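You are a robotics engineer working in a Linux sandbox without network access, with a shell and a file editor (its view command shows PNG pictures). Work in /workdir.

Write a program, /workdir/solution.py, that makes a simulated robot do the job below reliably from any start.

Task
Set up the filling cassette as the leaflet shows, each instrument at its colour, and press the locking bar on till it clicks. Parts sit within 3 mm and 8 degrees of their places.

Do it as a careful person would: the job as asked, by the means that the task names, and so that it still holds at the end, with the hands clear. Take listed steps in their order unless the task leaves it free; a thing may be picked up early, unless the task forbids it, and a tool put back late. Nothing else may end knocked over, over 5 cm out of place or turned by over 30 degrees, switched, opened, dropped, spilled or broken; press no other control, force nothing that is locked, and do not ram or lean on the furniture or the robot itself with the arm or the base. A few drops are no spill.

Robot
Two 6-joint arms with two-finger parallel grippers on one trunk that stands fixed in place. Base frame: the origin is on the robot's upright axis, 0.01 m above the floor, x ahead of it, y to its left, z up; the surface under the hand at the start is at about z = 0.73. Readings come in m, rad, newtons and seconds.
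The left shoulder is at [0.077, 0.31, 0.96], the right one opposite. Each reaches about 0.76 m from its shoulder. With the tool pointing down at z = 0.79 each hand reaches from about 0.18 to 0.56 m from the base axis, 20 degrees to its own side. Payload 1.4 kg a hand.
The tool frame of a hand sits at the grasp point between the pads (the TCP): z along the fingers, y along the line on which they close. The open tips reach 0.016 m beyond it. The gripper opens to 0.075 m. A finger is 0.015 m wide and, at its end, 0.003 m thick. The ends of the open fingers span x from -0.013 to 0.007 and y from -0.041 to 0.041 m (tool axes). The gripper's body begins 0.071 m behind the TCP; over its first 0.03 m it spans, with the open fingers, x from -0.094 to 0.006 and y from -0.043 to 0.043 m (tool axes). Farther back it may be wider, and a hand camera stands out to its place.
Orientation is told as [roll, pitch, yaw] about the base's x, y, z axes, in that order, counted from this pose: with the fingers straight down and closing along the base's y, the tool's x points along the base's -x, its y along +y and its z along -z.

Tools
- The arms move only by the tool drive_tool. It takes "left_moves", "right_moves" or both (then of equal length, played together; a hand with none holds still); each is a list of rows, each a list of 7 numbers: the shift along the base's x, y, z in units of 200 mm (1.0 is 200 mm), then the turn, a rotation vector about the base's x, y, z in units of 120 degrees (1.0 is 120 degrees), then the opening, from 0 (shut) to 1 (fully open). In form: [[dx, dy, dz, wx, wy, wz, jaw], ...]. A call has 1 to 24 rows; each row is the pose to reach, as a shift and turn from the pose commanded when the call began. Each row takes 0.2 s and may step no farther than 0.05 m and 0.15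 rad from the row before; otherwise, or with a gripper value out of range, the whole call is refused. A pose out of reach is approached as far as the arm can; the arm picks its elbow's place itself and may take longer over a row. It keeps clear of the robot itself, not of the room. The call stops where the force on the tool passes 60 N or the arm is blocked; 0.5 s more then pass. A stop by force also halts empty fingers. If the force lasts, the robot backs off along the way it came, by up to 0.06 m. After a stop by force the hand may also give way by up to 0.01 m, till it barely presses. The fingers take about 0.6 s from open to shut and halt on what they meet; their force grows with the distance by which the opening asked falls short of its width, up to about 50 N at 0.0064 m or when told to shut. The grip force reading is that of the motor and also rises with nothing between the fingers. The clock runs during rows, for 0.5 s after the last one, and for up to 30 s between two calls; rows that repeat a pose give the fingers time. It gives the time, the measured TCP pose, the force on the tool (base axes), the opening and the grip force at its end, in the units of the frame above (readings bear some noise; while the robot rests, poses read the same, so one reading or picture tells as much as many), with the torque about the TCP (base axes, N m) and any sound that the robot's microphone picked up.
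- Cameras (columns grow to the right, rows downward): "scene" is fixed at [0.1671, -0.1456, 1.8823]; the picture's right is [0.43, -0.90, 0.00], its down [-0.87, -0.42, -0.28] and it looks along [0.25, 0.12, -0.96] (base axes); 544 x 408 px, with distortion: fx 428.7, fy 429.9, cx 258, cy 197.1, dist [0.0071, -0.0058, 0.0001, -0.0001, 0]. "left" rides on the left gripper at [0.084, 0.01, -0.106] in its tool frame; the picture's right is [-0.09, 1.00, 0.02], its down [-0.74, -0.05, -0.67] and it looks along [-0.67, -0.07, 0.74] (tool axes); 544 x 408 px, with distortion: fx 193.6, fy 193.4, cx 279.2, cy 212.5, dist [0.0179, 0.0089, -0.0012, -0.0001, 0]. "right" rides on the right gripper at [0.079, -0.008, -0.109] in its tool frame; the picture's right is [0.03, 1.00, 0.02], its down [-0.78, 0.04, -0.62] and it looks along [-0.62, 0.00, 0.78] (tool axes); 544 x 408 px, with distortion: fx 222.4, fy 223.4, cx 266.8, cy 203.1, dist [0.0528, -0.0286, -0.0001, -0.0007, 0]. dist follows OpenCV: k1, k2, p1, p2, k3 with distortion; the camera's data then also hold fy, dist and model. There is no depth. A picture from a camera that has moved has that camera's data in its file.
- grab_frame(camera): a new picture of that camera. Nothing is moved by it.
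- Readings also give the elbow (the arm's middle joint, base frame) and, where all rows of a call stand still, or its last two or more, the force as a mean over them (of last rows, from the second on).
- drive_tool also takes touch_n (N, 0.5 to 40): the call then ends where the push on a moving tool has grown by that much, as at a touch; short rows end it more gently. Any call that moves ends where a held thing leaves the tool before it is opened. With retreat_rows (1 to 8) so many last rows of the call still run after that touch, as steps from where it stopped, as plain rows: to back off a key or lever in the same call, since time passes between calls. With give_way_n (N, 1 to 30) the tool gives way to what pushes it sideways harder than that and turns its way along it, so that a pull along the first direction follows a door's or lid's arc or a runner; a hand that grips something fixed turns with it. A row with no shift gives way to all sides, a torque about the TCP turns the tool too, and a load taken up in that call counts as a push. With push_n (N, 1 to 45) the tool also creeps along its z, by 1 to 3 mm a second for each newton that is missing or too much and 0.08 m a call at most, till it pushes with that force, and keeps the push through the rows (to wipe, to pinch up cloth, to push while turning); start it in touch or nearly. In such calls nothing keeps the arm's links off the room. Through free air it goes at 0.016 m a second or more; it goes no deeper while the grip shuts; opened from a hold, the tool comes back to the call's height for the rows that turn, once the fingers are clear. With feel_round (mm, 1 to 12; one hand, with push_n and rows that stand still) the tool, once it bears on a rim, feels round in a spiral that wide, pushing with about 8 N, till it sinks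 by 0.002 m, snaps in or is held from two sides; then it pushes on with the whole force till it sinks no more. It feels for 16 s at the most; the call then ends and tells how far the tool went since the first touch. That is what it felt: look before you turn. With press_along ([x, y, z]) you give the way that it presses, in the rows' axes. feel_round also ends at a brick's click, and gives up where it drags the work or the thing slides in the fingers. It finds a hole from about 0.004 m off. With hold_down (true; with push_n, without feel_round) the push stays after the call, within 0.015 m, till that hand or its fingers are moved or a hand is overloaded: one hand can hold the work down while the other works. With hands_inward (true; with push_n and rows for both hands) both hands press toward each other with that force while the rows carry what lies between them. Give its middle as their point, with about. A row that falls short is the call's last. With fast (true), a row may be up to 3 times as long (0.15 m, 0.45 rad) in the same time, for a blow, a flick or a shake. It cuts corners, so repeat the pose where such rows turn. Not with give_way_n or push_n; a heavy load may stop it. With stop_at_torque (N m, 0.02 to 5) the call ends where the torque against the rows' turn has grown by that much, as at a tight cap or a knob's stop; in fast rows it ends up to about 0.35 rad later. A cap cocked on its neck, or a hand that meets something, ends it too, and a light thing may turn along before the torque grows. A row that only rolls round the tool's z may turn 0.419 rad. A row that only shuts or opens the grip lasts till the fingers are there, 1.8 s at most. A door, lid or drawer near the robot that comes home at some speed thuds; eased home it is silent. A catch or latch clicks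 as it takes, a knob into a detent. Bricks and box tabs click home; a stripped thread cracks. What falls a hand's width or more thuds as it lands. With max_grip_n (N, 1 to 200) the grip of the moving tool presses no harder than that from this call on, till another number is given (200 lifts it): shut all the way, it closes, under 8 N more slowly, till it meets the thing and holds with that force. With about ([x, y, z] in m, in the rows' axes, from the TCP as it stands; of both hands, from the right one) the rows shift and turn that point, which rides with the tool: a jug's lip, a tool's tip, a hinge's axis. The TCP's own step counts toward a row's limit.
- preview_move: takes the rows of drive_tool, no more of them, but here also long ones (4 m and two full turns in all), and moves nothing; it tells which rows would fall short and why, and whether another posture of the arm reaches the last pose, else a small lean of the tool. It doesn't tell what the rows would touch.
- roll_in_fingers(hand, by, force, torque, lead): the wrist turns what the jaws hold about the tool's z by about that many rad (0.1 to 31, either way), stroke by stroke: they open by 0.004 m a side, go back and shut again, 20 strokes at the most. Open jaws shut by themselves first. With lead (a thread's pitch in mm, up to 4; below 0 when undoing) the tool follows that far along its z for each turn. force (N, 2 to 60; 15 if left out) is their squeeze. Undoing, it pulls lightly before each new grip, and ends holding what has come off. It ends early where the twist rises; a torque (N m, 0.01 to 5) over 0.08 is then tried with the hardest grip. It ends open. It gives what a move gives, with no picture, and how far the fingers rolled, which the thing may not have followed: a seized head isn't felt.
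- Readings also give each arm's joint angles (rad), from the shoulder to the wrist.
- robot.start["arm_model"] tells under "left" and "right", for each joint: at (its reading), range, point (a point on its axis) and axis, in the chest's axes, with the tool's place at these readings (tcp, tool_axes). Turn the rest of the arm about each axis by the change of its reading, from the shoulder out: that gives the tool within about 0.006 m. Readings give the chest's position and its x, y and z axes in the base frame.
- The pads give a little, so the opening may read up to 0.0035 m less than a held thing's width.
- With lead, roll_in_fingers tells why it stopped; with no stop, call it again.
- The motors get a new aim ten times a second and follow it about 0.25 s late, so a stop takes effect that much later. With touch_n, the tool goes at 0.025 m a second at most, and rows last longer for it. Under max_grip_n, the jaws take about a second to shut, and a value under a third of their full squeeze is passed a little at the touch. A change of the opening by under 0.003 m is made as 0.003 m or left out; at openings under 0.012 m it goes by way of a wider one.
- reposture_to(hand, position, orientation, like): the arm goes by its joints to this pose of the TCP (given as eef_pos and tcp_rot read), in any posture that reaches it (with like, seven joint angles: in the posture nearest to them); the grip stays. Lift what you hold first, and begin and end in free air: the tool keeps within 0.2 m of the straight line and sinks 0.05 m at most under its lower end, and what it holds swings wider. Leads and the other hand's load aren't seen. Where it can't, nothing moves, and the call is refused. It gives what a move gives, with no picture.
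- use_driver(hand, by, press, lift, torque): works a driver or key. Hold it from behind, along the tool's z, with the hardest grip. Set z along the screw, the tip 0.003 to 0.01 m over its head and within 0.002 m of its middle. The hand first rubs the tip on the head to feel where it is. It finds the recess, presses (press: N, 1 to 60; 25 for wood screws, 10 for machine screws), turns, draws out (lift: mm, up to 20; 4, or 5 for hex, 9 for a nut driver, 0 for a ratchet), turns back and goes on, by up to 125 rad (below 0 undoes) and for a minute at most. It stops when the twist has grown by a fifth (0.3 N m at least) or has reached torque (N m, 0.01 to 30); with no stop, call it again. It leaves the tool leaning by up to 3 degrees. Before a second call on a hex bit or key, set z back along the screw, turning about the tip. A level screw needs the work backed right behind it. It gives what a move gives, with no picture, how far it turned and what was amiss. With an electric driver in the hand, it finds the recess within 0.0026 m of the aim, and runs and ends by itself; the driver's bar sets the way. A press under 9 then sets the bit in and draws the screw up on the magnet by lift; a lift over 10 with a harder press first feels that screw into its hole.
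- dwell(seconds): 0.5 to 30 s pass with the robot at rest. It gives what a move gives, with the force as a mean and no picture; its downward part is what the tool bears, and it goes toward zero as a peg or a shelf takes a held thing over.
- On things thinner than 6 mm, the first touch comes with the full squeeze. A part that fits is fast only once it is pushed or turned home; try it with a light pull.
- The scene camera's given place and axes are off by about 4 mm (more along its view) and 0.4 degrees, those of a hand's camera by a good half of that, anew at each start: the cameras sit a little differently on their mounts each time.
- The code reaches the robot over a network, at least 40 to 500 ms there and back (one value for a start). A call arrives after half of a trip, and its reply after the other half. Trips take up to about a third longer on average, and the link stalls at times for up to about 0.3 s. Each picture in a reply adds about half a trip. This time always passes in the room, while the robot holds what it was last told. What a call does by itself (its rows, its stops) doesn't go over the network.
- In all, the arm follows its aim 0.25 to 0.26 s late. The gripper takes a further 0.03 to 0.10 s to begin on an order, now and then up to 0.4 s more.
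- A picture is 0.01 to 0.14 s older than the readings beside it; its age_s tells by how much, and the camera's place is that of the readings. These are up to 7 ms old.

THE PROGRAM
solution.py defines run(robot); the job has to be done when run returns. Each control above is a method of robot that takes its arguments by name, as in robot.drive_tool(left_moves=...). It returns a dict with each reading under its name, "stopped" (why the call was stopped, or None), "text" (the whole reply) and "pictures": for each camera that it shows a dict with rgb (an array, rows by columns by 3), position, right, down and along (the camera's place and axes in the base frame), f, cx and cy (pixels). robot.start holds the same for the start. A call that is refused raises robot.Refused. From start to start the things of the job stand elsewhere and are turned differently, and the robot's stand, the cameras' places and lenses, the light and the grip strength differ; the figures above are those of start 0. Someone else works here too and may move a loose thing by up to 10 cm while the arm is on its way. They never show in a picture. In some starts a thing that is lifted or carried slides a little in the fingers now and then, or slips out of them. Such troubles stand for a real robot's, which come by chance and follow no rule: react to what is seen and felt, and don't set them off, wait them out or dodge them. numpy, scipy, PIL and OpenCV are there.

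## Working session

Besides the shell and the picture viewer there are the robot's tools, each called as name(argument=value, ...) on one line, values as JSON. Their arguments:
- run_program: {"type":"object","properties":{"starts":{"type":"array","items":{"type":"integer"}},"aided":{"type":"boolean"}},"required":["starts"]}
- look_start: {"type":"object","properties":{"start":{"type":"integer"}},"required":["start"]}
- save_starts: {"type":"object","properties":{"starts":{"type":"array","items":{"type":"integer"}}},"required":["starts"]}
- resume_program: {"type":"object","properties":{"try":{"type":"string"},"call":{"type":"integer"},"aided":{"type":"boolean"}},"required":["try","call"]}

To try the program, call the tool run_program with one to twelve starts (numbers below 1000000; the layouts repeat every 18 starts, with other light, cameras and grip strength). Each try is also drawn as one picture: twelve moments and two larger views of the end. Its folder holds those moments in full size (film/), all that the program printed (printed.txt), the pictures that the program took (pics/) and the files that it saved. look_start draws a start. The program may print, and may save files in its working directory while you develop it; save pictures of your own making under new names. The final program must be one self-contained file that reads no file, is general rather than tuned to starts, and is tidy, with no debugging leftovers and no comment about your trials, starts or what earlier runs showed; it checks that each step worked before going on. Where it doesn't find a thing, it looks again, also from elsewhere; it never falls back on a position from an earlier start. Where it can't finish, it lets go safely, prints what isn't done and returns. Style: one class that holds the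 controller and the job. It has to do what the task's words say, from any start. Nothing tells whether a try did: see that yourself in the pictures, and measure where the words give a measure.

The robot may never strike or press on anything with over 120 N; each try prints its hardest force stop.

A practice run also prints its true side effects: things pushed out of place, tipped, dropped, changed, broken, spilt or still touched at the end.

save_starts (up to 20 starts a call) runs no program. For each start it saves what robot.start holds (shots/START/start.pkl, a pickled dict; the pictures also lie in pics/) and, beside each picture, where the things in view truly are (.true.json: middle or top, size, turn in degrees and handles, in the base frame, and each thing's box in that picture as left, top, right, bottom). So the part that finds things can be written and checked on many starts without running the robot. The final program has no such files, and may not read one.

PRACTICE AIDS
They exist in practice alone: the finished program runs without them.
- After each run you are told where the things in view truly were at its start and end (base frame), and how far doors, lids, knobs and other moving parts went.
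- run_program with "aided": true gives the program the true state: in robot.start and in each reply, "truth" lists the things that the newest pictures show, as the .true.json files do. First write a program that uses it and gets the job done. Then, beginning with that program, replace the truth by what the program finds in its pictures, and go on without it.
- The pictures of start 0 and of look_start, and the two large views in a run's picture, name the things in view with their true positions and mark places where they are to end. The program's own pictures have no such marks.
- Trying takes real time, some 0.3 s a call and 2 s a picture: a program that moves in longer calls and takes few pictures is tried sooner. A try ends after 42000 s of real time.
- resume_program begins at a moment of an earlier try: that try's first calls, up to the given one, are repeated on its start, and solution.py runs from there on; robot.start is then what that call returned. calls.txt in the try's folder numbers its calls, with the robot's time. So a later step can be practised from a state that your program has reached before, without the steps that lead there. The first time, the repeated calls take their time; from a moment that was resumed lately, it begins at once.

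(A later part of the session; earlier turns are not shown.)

run_program(starts=[0,1,2,3,4,5,6,7,8,9], aided=true)

```text
start 0: the program ran to its end; ended at 1335 s after 999 calls; force stops 0; side effects: none; picture: runs/012_start0/film.png
truly, at the start (base frame, m): filling cassette middle [0.468, -0.162, 0.749], turned 98.0 degrees; silicone rail middle [0.468, -0.479, 0.747], turned 89.0 degrees; silicone rail middle [0.501, -0.474, 0.747], turned 93.0 degrees; red mirror middle [0.487, 0.116, 0.752], turned -84.0 degrees; orange explorer middle [0.478, 0.206, 0.752], turned -84.0 degrees; yellow pocket probe middle [0.494, 0.056, 0.752], turned -84.0 degrees; green excavator middle [0.471, 0.266, 0.752], turned -84.0 degrees; blue plugger middle [0.481, 0.176, 0.752], turned -84.0 degrees; purple burnisher middle [0.49, 0.086, 0.752], turned -84.0 degrees; white liner applicator middle [0.475, 0.235, 0.752], turned -84.0 degrees; black composite paddle middle [0.484, 0.145, 0.752], turned -84.0 degrees; red bur stand middle [0.608, -0.372, 0.756], turned 10.0 degrees; liner cup middle [0.587, -0.458, 0.751], turned -168.0 degrees; pellet holder middle [0.626, -0.559, 0.754], turned -9.0 degrees; locking bar middle [0.546, -0.482, 0.747], turned 99.0 degrees; cream fittings tray middle [0.531, -0.473, 0.736], turned -87.0 degrees
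truly, at the end (base frame, m): filling cassette middle [0.47, -0.157, 0.749], turned 98.0 degrees; silicone rail middle [0.515, -0.177, 0.747], turned 98.0 degrees; silicone rail middle [0.432, -0.188, 0.747], turned 98.0 degrees; red mirror middle [0.486, -0.276, 0.752], turned 98.0 degrees; orange explorer middle [0.482, -0.249, 0.752], turned 97.0 degrees; yellow pocket probe middle [0.477, -0.223, 0.752], turned -83.0 degrees; green excavator middle [0.474, -0.196, 0.752], turned -82.0 degrees; blue plugger middle [0.471, -0.169, 0.752], turned -82.0 degrees; purple burnisher middle [0.466, -0.143, 0.752], turned -83.0 degrees; white liner applicator middle [0.464, -0.116, 0.752], turned -82.0 degrees; black composite paddle middle [0.461, -0.09, 0.752], turned 98.0 degrees; red bur stand middle [0.608, -0.372, 0.756], turned 10.0 degrees; liner cup middle [0.587, -0.458, 0.751], turned -168.0 degrees; pellet holder middle [0.615, -0.535, 0.749], turned -104.0 degrees; locking bar middle [0.546, -0.482, 0.747], turned 99.0 degrees; cream fittings tray middle [0.531, -0.473, 0.736], turned -87.0 degrees
real 1354 s, 999 calls, 244 pictures, not seated: ['pellet holder', 'liner cup', 'bur stand', 'locking bar']

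start 1: the program ran to its end; ended at 838 s after 769 calls; force stops 0; side effects: fc pellets is still touched; picture: runs/012_start1/film.png
truly, at the start (base frame, m): filling cassette middle [0.45, 0.002, 0.751], turned -86.0 degrees; silicone rail middle [0.385, -0.34, 0.749], turned 97.0 degrees; silicone rail middle [0.416, -0.331, 0.749], turned -79.0 degrees; red mirror middle [0.427, 0.271, 0.754], turned -79.0 degrees; orange explorer middle [0.41, 0.362, 0.754], turned -79.0 degrees; yellow pocket probe middle [0.439, 0.211, 0.754], turned -79.0 degrees; green excavator middle [0.399, 0.421, 0.754], turned -79.0 degrees; blue plugger middle [0.416, 0.332, 0.754], turned -79.0 degrees; purple burnisher middle [0.433, 0.241, 0.754], turned -79.0 degrees; white liner applicator middle [0.405, 0.391, 0.754], turned -79.0 degrees; black composite paddle middle [0.422, 0.301, 0.754], turned -79.0 degrees; red bur stand middle [0.515, -0.25, 0.758], turned 154.0 degrees; liner cup middle [0.506, -0.304, 0.753], turned 144.0 degrees; pellet holder middle [0.529, -0.395, 0.756], turned 120.0 degrees; locking bar middle [0.471, -0.321, 0.749], turned 95.0 degrees; cream fittings tray middle [0.455, -0.322, 0.738], turned -85.0 degrees
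truly, at the end (base frame, m): filling cassette middle [0.432, -0.017, 0.751], turned -91.0 degrees; silicone rail middle [0.39, 0.009, 0.749], turned 89.0 degrees; silicone rail middle [0.474, 0.008, 0.749], turned -91.0 degrees; red mirror middle [0.433, 0.105, 0.754], turned -91.0 degrees; orange explorer middle [0.433, 0.078, 0.754], turned -91.0 degrees; yellow pocket probe middle [0.432, 0.05, 0.754], turned -91.0 degrees; green excavator middle [0.432, 0.022, 0.754], turned -91.0 degrees; blue plugger middle [0.433, -0.004, 0.754], turned -91.0 degrees; purple burnisher middle [0.432, -0.032, 0.754], turned -91.0 degrees; white liner applicator middle [0.432, -0.06, 0.754], turned -91.0 degrees; black composite paddle middle [0.431, -0.087, 0.754], turned -91.0 degrees; red bur stand middle [0.515, -0.25, 0.758], turned 154.0 degrees; liner cup middle [0.506, -0.305, 0.753], turned 144.0 degrees; pellet holder middle [0.37, -0.134, 0.77], turned 112.0 degrees; locking bar middle [0.471, -0.321, 0.749], turned 95.0 degrees; cream fittings tray middle [0.455, -0.322, 0.738], turned -85.0 degrees
w, part.kind.shape, T, unit, others)
  File "solution.py", line 563, in outline
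    seen = (sample(view.free, pixels[:, None] + normals[:, None] * [[-2], [2]]).min(1) > 0.99)
            ~~~~~~^^^^^^^^^^^^^^^^^^^^^^^^^^^^^^^^^^^^^^^^^^^^^^^^^^^^^^^^^^^^^
  File "solution.py", line 345, in sample
    return cv2.remap(image, grid, None, cv2.INTER_LINEAR).reshape(pixels.shape[:-1] + image.shape[2:])
           ~~~~~~~~~^^^^^^^^^^^^^^^^^^^^^^^^^^^^^^^^^^^^^
cv2.error: OpenCV(4.12.0) /io/opencv/modules/imgproc/src/imgwarp.cpp:1703: error: (-215:Assertion failed) !_map1.empty() in function 'remap'


real 1376 s, 769 calls, 201 pictures, not seated: ['pellet holder', 'liner cup', 'bur stand', 'locking bar']

start 2: the program ran to its end; ended at 774 s after 643 calls; force stops 0; side effects: fc cassette is still touched; fc pellets is still touched; picture: runs/012_start2/film.png
truly, at the start (base frame, m): filling cassette middle [0.469, 0.002, 0.753], turned -80.0 degrees; silicone rail middle [0.466, -0.325, 0.752], turned 108.0 degrees; silicone rail middle [0.507, -0.329, 0.752], turned 116.0 degrees; red mirror middle [0.457, 0.268, 0.756], turned -103.0 degrees; orange explorer middle [0.475, 0.347, 0.756], turned -103.0 degrees; yellow pocket probe middle [0.446, 0.216, 0.756], turned -103.0 degrees; green excavator middle [0.487, 0.399, 0.756], turned -103.0 degrees; blue plugger middle [0.469, 0.321, 0.756], turned -103.0 degrees; purple burnisher middle [0.451, 0.242, 0.756], turned -103.0 degrees; white liner applicator middle [0.481, 0.372, 0.756], turned -103.0 degrees; black composite paddle middle [0.463, 0.294, 0.756], turned -103.0 degrees; red bur stand middle [0.563, -0.217, 0.761], turned -148.0 degrees; liner cup middle [0.566, -0.283, 0.756], turned 128.0 degrees; pellet holder middle [0.605, -0.368, 0.759],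 turned -99.0 degrees; locking bar middle [0.535, -0.305, 0.752], turned 111.0 degrees; grey drying tray middle [0.466, 0.307, 0.749], turned -103.0 degrees
truly, at the end (base frame, m): filling cassette middle [0.466, -0.015, 0.753], turned -78.0 degrees; silicone rail middle [0.425, -0.001, 0.752], turned 102.0 degrees; silicone rail middle [0.498, 0.015, 0.752], turned 102.0 degrees; red mirror middle [0.444, 0.09, 0.756], turned -78.0 degrees; orange explorer middle [0.45, 0.066, 0.756], turned -78.0 degrees; yellow pocket probe middle [0.453, 0.042, 0.756], turned -78.0 degrees; green excavator middle [0.457, 0.019, 0.756], turned -78.0 degrees; blue plugger middle [0.465, -0.005, 0.756], turned -78.0 degrees; purple burnisher middle [0.469, -0.029, 0.756], turned -78.0 degrees; white liner applicator middle [0.475, -0.052, 0.756], turned -78.0 degrees; black composite paddle middle [0.479, -0.076, 0.756], turned -78.0 degrees; red bur stand middle [0.563, -0.217, 0.761], turned -148.0 degrees; liner cup middle [0.566, -0.283, 0.756], turned 128.0 degrees; pellet holder middle [0.434, -0.135, 0.76], turned -4.0 degrees; locking bar middle [0.535, -0.305, 0.752], turned 111.0 degrees; cream fittings tray middle [0.52, -0.311, 0.742], turned -69.0 degrees
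w, part.kind.shape, T, unit, others)
  File "solution.py", line 563, in outline
    seen = (sample(view.free, pixels[:, None] + normals[:, None] * [[-2], [2]]).min(1) > 0.99)
            ~~~~~~^^^^^^^^^^^^^^^^^^^^^^^^^^^^^^^^^^^^^^^^^^^^^^^^^^^^^^^^^^^^^
  File "solution.py", line 345, in sample
    return cv2.remap(image, grid, None, cv2.INTER_LINEAR).reshape(pixels.shape[:-1] + image.shape[2:])
           ~~~~~~~~~^^^^^^^^^^^^^^^^^^^^^^^^^^^^^^^^^^^^^
cv2.error: OpenCV(4.12.0) /io/opencv/modules/imgproc/src/imgwarp.cpp:1703: error: (-215:Assertion failed) !_map1.empty() in function 'remap'


real 1072 s, 643 calls, 177 pictures, not seated: ['pellet holder', 'liner cup', 'bur stand', 'locking bar']

start 3: the program ran to its end; ended at 1009 s after 715 calls; force stops 0; side effects: none; picture: runs/012_start3/film.png
truly, at the start (base frame, m): filling cassette middle [0.394, -0.124, 0.752], turned -91.0 degrees; silicone rail middle [0.289, -0.443, 0.75], turned 96.0 degrees; silicone rail middle [0.339, -0.434, 0.75], turned 101.0 degrees; red mirror middle [0.373, 0.153, 0.755], turned -84.0 degrees; orange explorer middle [0.363, 0.245, 0.755], turned -84.0 degrees; yellow pocket probe middle [0.38, 0.094, 0.755], turned -84.0 degrees; green excavator middle [0.357, 0.305, 0.755], turned -84.0 degrees; blue plugger middle [0.367, 0.215, 0.755], turned -84.0 degrees; purple burnisher middle [0.377, 0.124, 0.755], turned -84.0 degrees; white liner applicator middle [0.36, 0.275, 0.755], turned -84.0 degrees; black composite paddle middle [0.37, 0.184, 0.755], turned -84.0 degrees; red bur stand middle [0.438, -0.378, 0.76], turned 85.0 degrees; liner cup middle [0.429, -0.441, 0.754], turned 169.0 degrees; pellet holder middle [0.423, -0.504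, 0.758], turned -104.0 degrees; locking bar middle [0.385, -0.448, 0.75], turned 92.0 degrees; cream fittings tray middle [0.371, -0.445, 0.739], turned -86.0 degrees
truly, at the end (base frame, m): filling cassette middle [0.396, -0.11, 0.752], turned -90.0 degrees; silicone rail middle [0.354, -0.085, 0.75], turned 90.0 degrees; silicone rail middle [0.438, -0.085, 0.75], turned 90.0 degrees; red mirror middle [0.396, 0.01, 0.755], turned -91.0 degrees; orange explorer middle [0.395, -0.017, 0.755], turned -90.0 degrees; yellow pocket probe middle [0.396, -0.044, 0.755], turned -91.0 degrees; green excavator middle [0.397, -0.072, 0.755], turned -91.0 degrees; blue plugger middle [0.396, -0.099, 0.755], turned -91.0 degrees; purple burnisher middle [0.396, -0.126, 0.755], turned -90.0 degrees; white liner applicator middle [0.396, -0.154, 0.755], turned -91.0 degrees; black composite paddle middle [0.395, -0.181, 0.755], turned -90.0 degrees; red bur stand middle [0.453, -0.234, 0.76], turned -90.0 degrees; liner cup middle [0.392, -0.232, 0.754], turned -118.0 degrees; pellet holder middle [0.325, -0.234, 0.757], turned -58.0 degrees; locking bar middle [0.396, -0.084, 0.772], turned 89.0 degrees; cream fittings tray middle [0.371, -0.445, 0.739], turned -86.0 degrees
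real 1237 s, 715 calls, 223 pictures, not seated: ['pellet holder']

start 4: the program ran to its end; ended at 659 s after 514 calls; force stops 0; side effects: fc pellets is still touched; picture: runs/012_start4/film.png
truly, at the start (base frame, m): filling cassette middle [0.505, -0.053, 0.76], turned -94.0 degrees; silicone rail middle [0.497, -0.378, 0.759], turned 106.0 degrees; silicone rail middle [0.534, -0.392, 0.759], turned -76.0 degrees; red mirror middle [0.51, 0.2, 0.763], turned -98.0 degrees; orange explorer middle [0.522, 0.283, 0.763], turned -98.0 degrees; yellow pocket probe middle [0.503, 0.145, 0.763], turned -98.0 degrees; green excavator middle [0.529, 0.337, 0.763], turned -98.0 degrees; blue plugger middle [0.518, 0.255, 0.763], turned -98.0 degrees; purple burnisher middle [0.514, 0.227, 0.763], turned 82.0 degrees; white liner applicator middle [0.526, 0.31, 0.763], turned -98.0 degrees; black composite paddle middle [0.507, 0.172, 0.763], turned 82.0 degrees; red bur stand middle [0.589, -0.282, 0.768], turned 37.0 degrees; liner cup middle [0.612, -0.35, 0.763], turned -16.0 degrees; pellet holder middle [0.66, -0.398, 0.766], turned -108.0 degrees; locking bar middle [0.574, -0.369, 0.759], turned 109.0 degrees; cream fittings tray middle [0.563, -0.367, 0.749], turned -73.0 degrees
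truly, at the end (base frame, m): filling cassette middle [0.514, -0.042, 0.76], turned -92.0 degrees; silicone rail middle [0.476, -0.017, 0.759], turned 88.0 degrees; silicone rail middle [0.553, -0.021, 0.759], turned -92.0 degrees; red mirror middle [0.518, 0.068, 0.763], turned -93.0 degrees; orange explorer middle [0.518, 0.043, 0.763], turned -92.0 degrees; yellow pocket probe middle [0.517, 0.018, 0.763], turned -92.0 degrees; green excavator middle [0.516, -0.007, 0.763], turned -93.0 degrees; blue plugger middle [0.513, -0.031, 0.763], turned -92.0 degrees; purple burnisher middle [0.513, -0.057, 0.763], turned 87.0 degrees; white liner applicator middle [0.512, -0.082, 0.763], turned -93.0 degrees; black composite paddle middle [0.51, -0.106, 0.763], turned 87.0 degrees; red bur stand middle [0.589, -0.282, 0.768], turned 37.0 degrees; liner cup middle [0.612, -0.35, 0.763], turned -16.0 degrees; pellet holder middle [0.452, -0.149, 0.777], turned -52.0 degrees; locking bar middle [0.574, -0.369, 0.759], turned 109.0 degrees; cream fittings tray middle [0.563, -0.367, 0.749], turned -73.0 degrees
w, part.kind.shape, T, unit, others)
  File "solution.py", line 563, in outline
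    seen = (sample(view.free, pixels[:, None] + normals[:, None] * [[-2], [2]]).min(1) > 0.99)
            ~~~~~~^^^^^^^^^^^^^^^^^^^^^^^^^^^^^^^^^^^^^^^^^^^^^^^^^^^^^^^^^^^^^
  File "solution.py", line 345, in sample
    return cv2.remap(image, grid, None, cv2.INTER_LINEAR).reshape(pixels.shape[:-1] + image.shape[2:])
           ~~~~~~~~~^^^^^^^^^^^^^^^^^^^^^^^^^^^^^^^^^^^^^
cv2.error: OpenCV(4.12.0) /io/opencv/modules/imgproc/src/imgwarp.cpp:1703: error: (-215:Assertion failed) !_map1.empty() in function 'remap'


real 810 s, 514 calls, 159 pictures, not seated: ['pellet holder', 'liner cup', 'bur stand', 'locking bar']

start 5: the program ran to its end; ended at 1138 s after 610 calls; force stops 0; side effects: none; picture: runs/012_start5/film.png
truly, at the start (base frame, m): filling cassette middle [0.414, 0.006, 0.761], turned -87.0 degrees; silicone rail middle [0.347, -0.31, 0.759], turned 95.0 degrees; silicone rail middle [0.393, -0.318, 0.759], turned -80.0 degrees; red mirror middle [0.45, 0.264, 0.765], turned -89.0 degrees; orange explorer middle [0.448, 0.354, 0.765], turned -89.0 degrees; yellow pocket probe middle [0.452, 0.204, 0.765], turned -89.0 degrees; green excavator middle [0.447, 0.413, 0.765], turned -89.0 degrees; blue plugger middle [0.451, 0.234, 0.765], turned -89.0 degrees; purple burnisher middle [0.449, 0.324, 0.765], turned -89.0 degrees; white liner applicator middle [0.448, 0.383, 0.765], turned -89.0 degrees; black composite paddle middle [0.45, 0.293, 0.765], turned -89.0 degrees; red bur stand middle [0.512, -0.244, 0.769], turned -58.0 degrees; liner cup middle [0.516, -0.322, 0.763], turned 93.0 degrees; pellet holder middle [0.534, -0.368, 0.767], turned 61.0 degrees; locking bar middle [0.465, -0.305, 0.757], turned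 92.0 degrees; grey drying tray middle [0.449, 0.308, 0.756], turned -89.0 degrees
truly, at the end (base frame, m): filling cassette middle [0.414, 0.006, 0.761], turned -87.0 degrees; silicone rail middle [0.371, 0.029, 0.759], turned 93.0 degrees; silicone rail middle [0.454, 0.033, 0.759], turned -87.0 degrees; red mirror middle [0.408, 0.125, 0.764], turned -87.0 degrees; orange explorer middle [0.41, 0.098, 0.764], turned -87.0 degrees; yellow pocket probe middle [0.411, 0.072, 0.764], turned -87.0 degrees; green excavator middle [0.412, 0.044, 0.764], turned -87.0 degrees; blue plugger middle [0.413, 0.018, 0.764], turned -87.0 degrees; purple burnisher middle [0.415, -0.009, 0.764], turned -87.0 degrees; white liner applicator middle [0.416, -0.037, 0.764], turned -87.0 degrees; black composite paddle middle [0.416, -0.063, 0.764], turned -87.0 degrees; red bur stand middle [0.496, -0.219, 0.769], turned -57.0 degrees; liner cup middle [0.516, -0.322, 0.763], turned 93.0 degrees; pellet holder middle [0.352, -0.122, 0.766], turned 124.0 degrees; locking bar middle [0.465, -0.305, 0.757], turned 92.0 degrees; grey drying tray middle [0.449, 0.308, 0.756], turned -89.0 degrees
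truly, parts that move: locker six door turns from 0 (shut) to 88 (open) degrees: 0 at the start, 0 to 0 on the way, 0 at the end
real 1075 s, 610 calls, 194 pictures, not seated: ['pellet holder', 'liner cup', 'bur stand', 'locking bar']

start 6: the program ran to its end; ended at 598 s after 425 calls; force stops 0; side effects: fc pellets is still touched; picture: runs/012_start6/film.png
truly, at the start (base frame, m): filling cassette middle [0.527, -0.026, 0.761], turned -83.0 degrees; silicone rail middle [0.463, -0.393, 0.759], turned 100.0 degrees; silicone rail middle [0.494, -0.381, 0.759], turned 98.0 degrees; red mirror middle [0.499, 0.244, 0.764], turned -92.0 degrees; orange explorer middle [0.504, 0.335, 0.764], turned -92.0 degrees; yellow pocket probe middle [0.498, 0.184, 0.764], turned -92.0 degrees; green excavator middle [0.506, 0.395, 0.764], turned -92.0 degrees; blue plugger middle [0.503, 0.305, 0.764], turned -92.0 degrees; purple burnisher middle [0.505, 0.364, 0.764], turned 88.0 degrees; white liner applicator middle [0.499, 0.214, 0.764], turned 88.0 degrees; black composite paddle middle [0.501, 0.274, 0.764], turned -92.0 degrees; red bur stand middle [0.582, -0.289, 0.768], turned 151.0 degrees; liner cup middle [0.591, -0.36, 0.763], turned -59.0 degrees; pellet holder middle [0.616, -0.434, 0.767], turned 88.0 degrees; locking bar middle [0.54, -0.352, 0.759], turned 103.0 degrees; cream fittings tray middle [0.525, -0.366, 0.748], turned -73.0 degrees
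truly, at the end (base frame, m): filling cassette middle [0.527, -0.026, 0.761], turned -84.0 degrees; silicone rail middle [0.483, -0.006, 0.759], turned 96.0 degrees; silicone rail middle [0.566, 0.003, 0.759], turned 96.0 degrees; red mirror middle [0.514, 0.092, 0.764], turned -84.0 degrees; orange explorer middle [0.517, 0.066, 0.764], turned -84.0 degrees; yellow pocket probe middle [0.521, 0.039, 0.764], turned -84.0 degrees; green excavator middle [0.522, 0.012, 0.764], turned -84.0 degrees; blue plugger middle [0.527, -0.014, 0.764], turned -84.0 degrees; purple burnisher middle [0.528, -0.042, 0.764], turned 96.0 degrees; white liner applicator middle [0.532, -0.068, 0.764], turned 96.0 degrees; black composite paddle middle [0.536, -0.096, 0.764], turned -84.0 degrees; red bur stand middle [0.582, -0.289, 0.768], turned 151.0 degrees; liner cup middle [0.591, -0.36, 0.763], turned -59.0 degrees; pellet holder middle [0.502, -0.132, 0.769], turned 157.0 degrees; locking bar middle [0.54, -0.352, 0.759], turned 103.0 degrees; cream fittings tray middle [0.525, -0.366, 0.748], turned -73.0 degrees
w, part.kind.shape, T, unit, others)
  File "solution.py", line 563, in outline
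    seen = (sample(view.free, pixels[:, None] + normals[:, None] * [[-2], [2]]).min(1) > 0.99)
            ~~~~~~^^^^^^^^^^^^^^^^^^^^^^^^^^^^^^^^^^^^^^^^^^^^^^^^^^^^^^^^^^^^^
  File "solution.py", line 345, in sample
    return cv2.remap(image, grid, None, cv2.INTER_LINEAR).reshape(pixels.shape[:-1] + image.shape[2:])
           ~~~~~~~~~^^^^^^^^^^^^^^^^^^^^^^^^^^^^^^^^^^^^^
cv2.error: OpenCV(4.12.0) /io/opencv/modules/imgproc/src/imgwarp.cpp:1703: error: (-215:Assertion failed) !_map1.empty() in function 'remap'


real 771 s, 425 calls, 143 pictures, not seated: ['pellet holder', 'liner cup', 'bur stand', 'locking bar']

start 7: the program ran to its end; ended at 702 s after 501 calls; force stops 0; side effects: none; picture: runs/012_start7/film.png
truly, at the start (base frame, m): filling cassette middle [0.358, 0.003, 0.761], turned -87.0 degrees; silicone rail middle [0.311, -0.283, 0.759], turned 91.0 degrees; silicone rail middle [0.355, -0.279, 0.759], turned 87.0 degrees; red mirror middle [0.393, 0.281, 0.764], turned -85.0 degrees; orange explorer middle [0.396, 0.253, 0.764], turned -85.0 degrees; yellow pocket probe middle [0.398, 0.225, 0.764], turned -85.0 degrees; green excavator middle [0.381, 0.421, 0.764], turned -85.0 degrees; blue plugger middle [0.388, 0.338, 0.764], turned -85.0 degrees; purple burnisher middle [0.386, 0.366, 0.764], turned -85.0 degrees; white liner applicator middle [0.383, 0.393, 0.764], turned -85.0 degrees; black composite paddle middle [0.391, 0.309, 0.764], turned -85.0 degrees; red bur stand middle [0.456, -0.222, 0.768], turned 116.0 degrees; liner cup middle [0.442, -0.269, 0.763], turned 9.0 degrees; pellet holder middle [0.446, -0.388, 0.767], turned -39.0 degrees; locking bar middle [0.382, -0.286, 0.759], turned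 -94.0 degrees; cream fittings tray middle [0.385, -0.3, 0.749], turned -91.0 degrees
truly, at the end (base frame, m): filling cassette middle [0.358, 0.003, 0.761], turned -87.0 degrees; silicone rail middle [0.396, 0.029, 0.76], turned 93.0 degrees; silicone rail middle [0.318, 0.025, 0.76], turned 93.0 degrees; red mirror middle [0.352, 0.116, 0.764], turned -87.0 degrees; orange explorer middle [0.354, 0.09, 0.764], turned -87.0 degrees; yellow pocket probe middle [0.355, 0.065, 0.764], turned -87.0 degrees; green excavator middle [0.355, 0.039, 0.764], turned -87.0 degrees; blue plugger middle [0.358, 0.014, 0.764], turned -87.0 degrees; purple burnisher middle [0.359, -0.011, 0.764], turned -87.0 degrees; white liner applicator middle [0.36, -0.037, 0.764], turned -87.0 degrees; black composite paddle middle [0.361, -0.062, 0.764], turned -87.0 degrees; red bur stand middle [0.418, -0.109, 0.768], turned -87.0 degrees; liner cup middle [0.361, -0.112, 0.764], turned 71.0 degrees; pellet holder middle [0.33, -0.094, 0.762], turned 130.0 degrees; locking bar middle [0.357, 0.026, 0.78], turned -87.0 degrees; cream fittings tray middle [0.385, -0.3, 0.749], turned -91.0 degrees
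real 801 s, 501 calls, 160 pictures, not seated: ['pellet holder']

start 8: the program ran to its end; ended at 1198 s after 690 calls; force stops 0; side effects: none; picture: runs/012_start8/film.png
truly, at the start (base frame, m): filling cassette middle [0.441, -0.083, 0.749], turned -84.0 degrees; silicone rail middle [0.374, -0.419, 0.747], turned -94.0 degrees; silicone rail middle [0.437, -0.398, 0.747], turned 82.0 degrees; red mirror middle [0.397, 0.192, 0.753], turned -79.0 degrees; orange explorer middle [0.38, 0.281, 0.753], turned -79.0 degrees; yellow pocket probe middle [0.41, 0.131, 0.753], turned -79.0 degrees; green excavator middle [0.368, 0.342, 0.753], turned -79.0 degrees; blue plugger middle [0.386, 0.251, 0.753], turned -79.0 degrees; purple burnisher middle [0.404, 0.162, 0.753], turned -79.0 degrees; white liner applicator middle [0.374, 0.311, 0.753], turned -79.0 degrees; black composite paddle middle [0.392, 0.221, 0.753], turned -79.0 degrees; red bur stand middle [0.53, -0.35, 0.757], turned 116.0 degrees; liner cup middle [0.519, -0.409, 0.751], turned -52.0 degrees; pellet holder middle [0.531, -0.476, 0.755], turned -56.0 degrees; locking bar middle [0.471, -0.411, 0.747], turned 84.0 degrees; grey drying tray middle [0.389, 0.236, 0.744], turned -79.0 degrees
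truly, at the end (base frame, m): filling cassette middle [0.443, -0.09, 0.749], turned -85.0 degrees; silicone rail middle [0.399, -0.069, 0.748], turned -85.0 degrees; silicone rail middle [0.483, -0.061, 0.748], turned 95.0 degrees; red mirror middle [0.447, -0.074, 0.742], turned -175.0 degrees; orange explorer middle [0.435, 0.003, 0.753], turned -84.0 degrees; yellow pocket probe middle [0.437, -0.024, 0.753], turned -85.0 degrees; green excavator middle [0.438, -0.051, 0.753], turned -84.0 degrees; blue plugger middle [0.443, -0.079, 0.753], turned -84.0 degrees; purple burnisher middle [0.445, -0.106, 0.753], turned -85.0 degrees; white liner applicator middle [0.448, -0.133, 0.753], turned -84.0 degrees; black composite paddle middle [0.451, -0.161, 0.753], turned -84.0 degrees; red bur stand middle [0.513, -0.208, 0.757], turned -85.0 degrees; liner cup middle [0.452, -0.214, 0.752], turned 27.0 degrees; pellet holder middle [0.392, -0.218, 0.756], turned 7.0 degrees; locking bar middle [0.441, -0.065, 0.769], turned 95.0 degrees; cream fittings tray middle [0.454, -0.409, 0.736], turned -96.0 degrees
real 1357 s, 690 calls, 229 pictures, not seated: ['red instrument']

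start 9: the program ran to its end; ended at 2004 s after 1417 calls; force stops 1, the hardest at 66 N; side effects: none; picture: runs/012_start9/film.png
truly, at the start (base frame, m): filling cassette middle [0.494, -0.132, 0.753], turned -95.0 degrees; silicone rail middle [0.435, -0.427, 0.752], turned 90.0 degrees; silicone rail middle [0.49, -0.421, 0.752], turned 87.0 degrees; red mirror middle [0.498, 0.126, 0.756], turned -87.0 degrees; orange explorer middle [0.492, 0.266, 0.756], turned -87.0 degrees; yellow pocket probe middle [0.502, 0.07, 0.756], turned -87.0 degrees; green excavator middle [0.495, 0.21, 0.756], turned -87.0 degrees; blue plugger middle [0.496, 0.182, 0.756], turned -87.0 degrees; purple burnisher middle [0.5, 0.098, 0.756], turned -87.0 degrees; white liner applicator middle [0.493, 0.237, 0.756], turned -87.0 degrees; black composite paddle middle [0.498, 0.153, 0.756], turned -87.0 degrees; red bur stand middle [0.594, -0.361, 0.761], turned 99.0 degrees; liner cup middle [0.596, -0.449, 0.756], turned 13.0 degrees; pellet holder middle [0.57, -0.399, 0.759], turned 164.0 degrees; locking bar middle [0.523, -0.413, 0.752], turned -95.0 degrees; cream fittings tray middle [0.516, -0.423, 0.742], turned -93.0 degrees
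truly, at the end (base frame, m): filling cassette middle [0.495, -0.13, 0.753], turned -95.0 degrees; silicone rail middle [0.458, -0.103, 0.752], turned 85.0 degrees; silicone rail middle [0.536, -0.111, 0.752], turned 85.0 degrees; red mirror middle [0.505, -0.019, 0.756], turned -96.0 degrees; orange explorer middle [0.501, -0.044, 0.756], turned -96.0 degrees; yellow pocket probe middle [0.5, -0.069, 0.756], turned -96.0 degrees; green excavator middle [0.497, -0.094, 0.756], turned -96.0 degrees; blue plugger middle [0.495, -0.119, 0.756], turned -96.0 degrees; purple burnisher middle [0.492, -0.144, 0.756], turned -96.0 degrees; white liner applicator middle [0.49, -0.17, 0.756], turned -96.0 degrees; black composite paddle middle [0.486, -0.194, 0.756], turned -96.0 degrees; red bur stand middle [0.538, -0.248, 0.76], turned 85.0 degrees; liner cup middle [0.502, -0.41, 0.756], turned -94.0 degrees; pellet holder middle [0.637, -0.431, 0.753], turned -169.0 degrees; locking bar middle [0.497, -0.107, 0.772], turned -95.0 degrees; cream fittings tray middle [0.517, -0.423, 0.742], turned -93.0 degrees
real 2742 s, 1417 calls, 347 pictures, not seated: ['pellet holder', 'liner cup']
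```

```bash
cd /workdir && ls && wc -l src/*.py
```

```text
__pycache__
a1.pkl
a1.py
a2.py
a3.py
brief.py
build.sh
c1.py
c2.pkl
c2.py
cal1.pkl
cal16.pkl
cal7.pkl
cam.py
cas0.py
dev
e1.py
e2.py
e3.py
e4.npy
e4.py
e5.py
e6.py
e7.py
e8.npy
e8.py
e9.py
ed.py
g1.pkl
g1.py
g2.py
h1.py
h2.pkl
h2.py
h3.py
job.py
kin.py
m1.py
m2.py
m3.py
m4.pkl
m4.py
m5.py
m6.py
moved.py
p1.py
pics
rec.py
runs
shots
show.py
side.py
slip.py
solution.py
src
src_v2
start0
t1.py
t2.py
t3.py
t4.py
tab.py
tab.txt
tomo.py
v
xp.py
z.py
  160 src/1a_geo.py
  167 src/1b_shapes.py
  205 src/2a_vis.py
  226 src/2b_parts.py
   75 src/2c_plan.py
  232 src/3a_job.py
  262 src/3b_job.py
  268 src/3c_job.py
 1595 total
```

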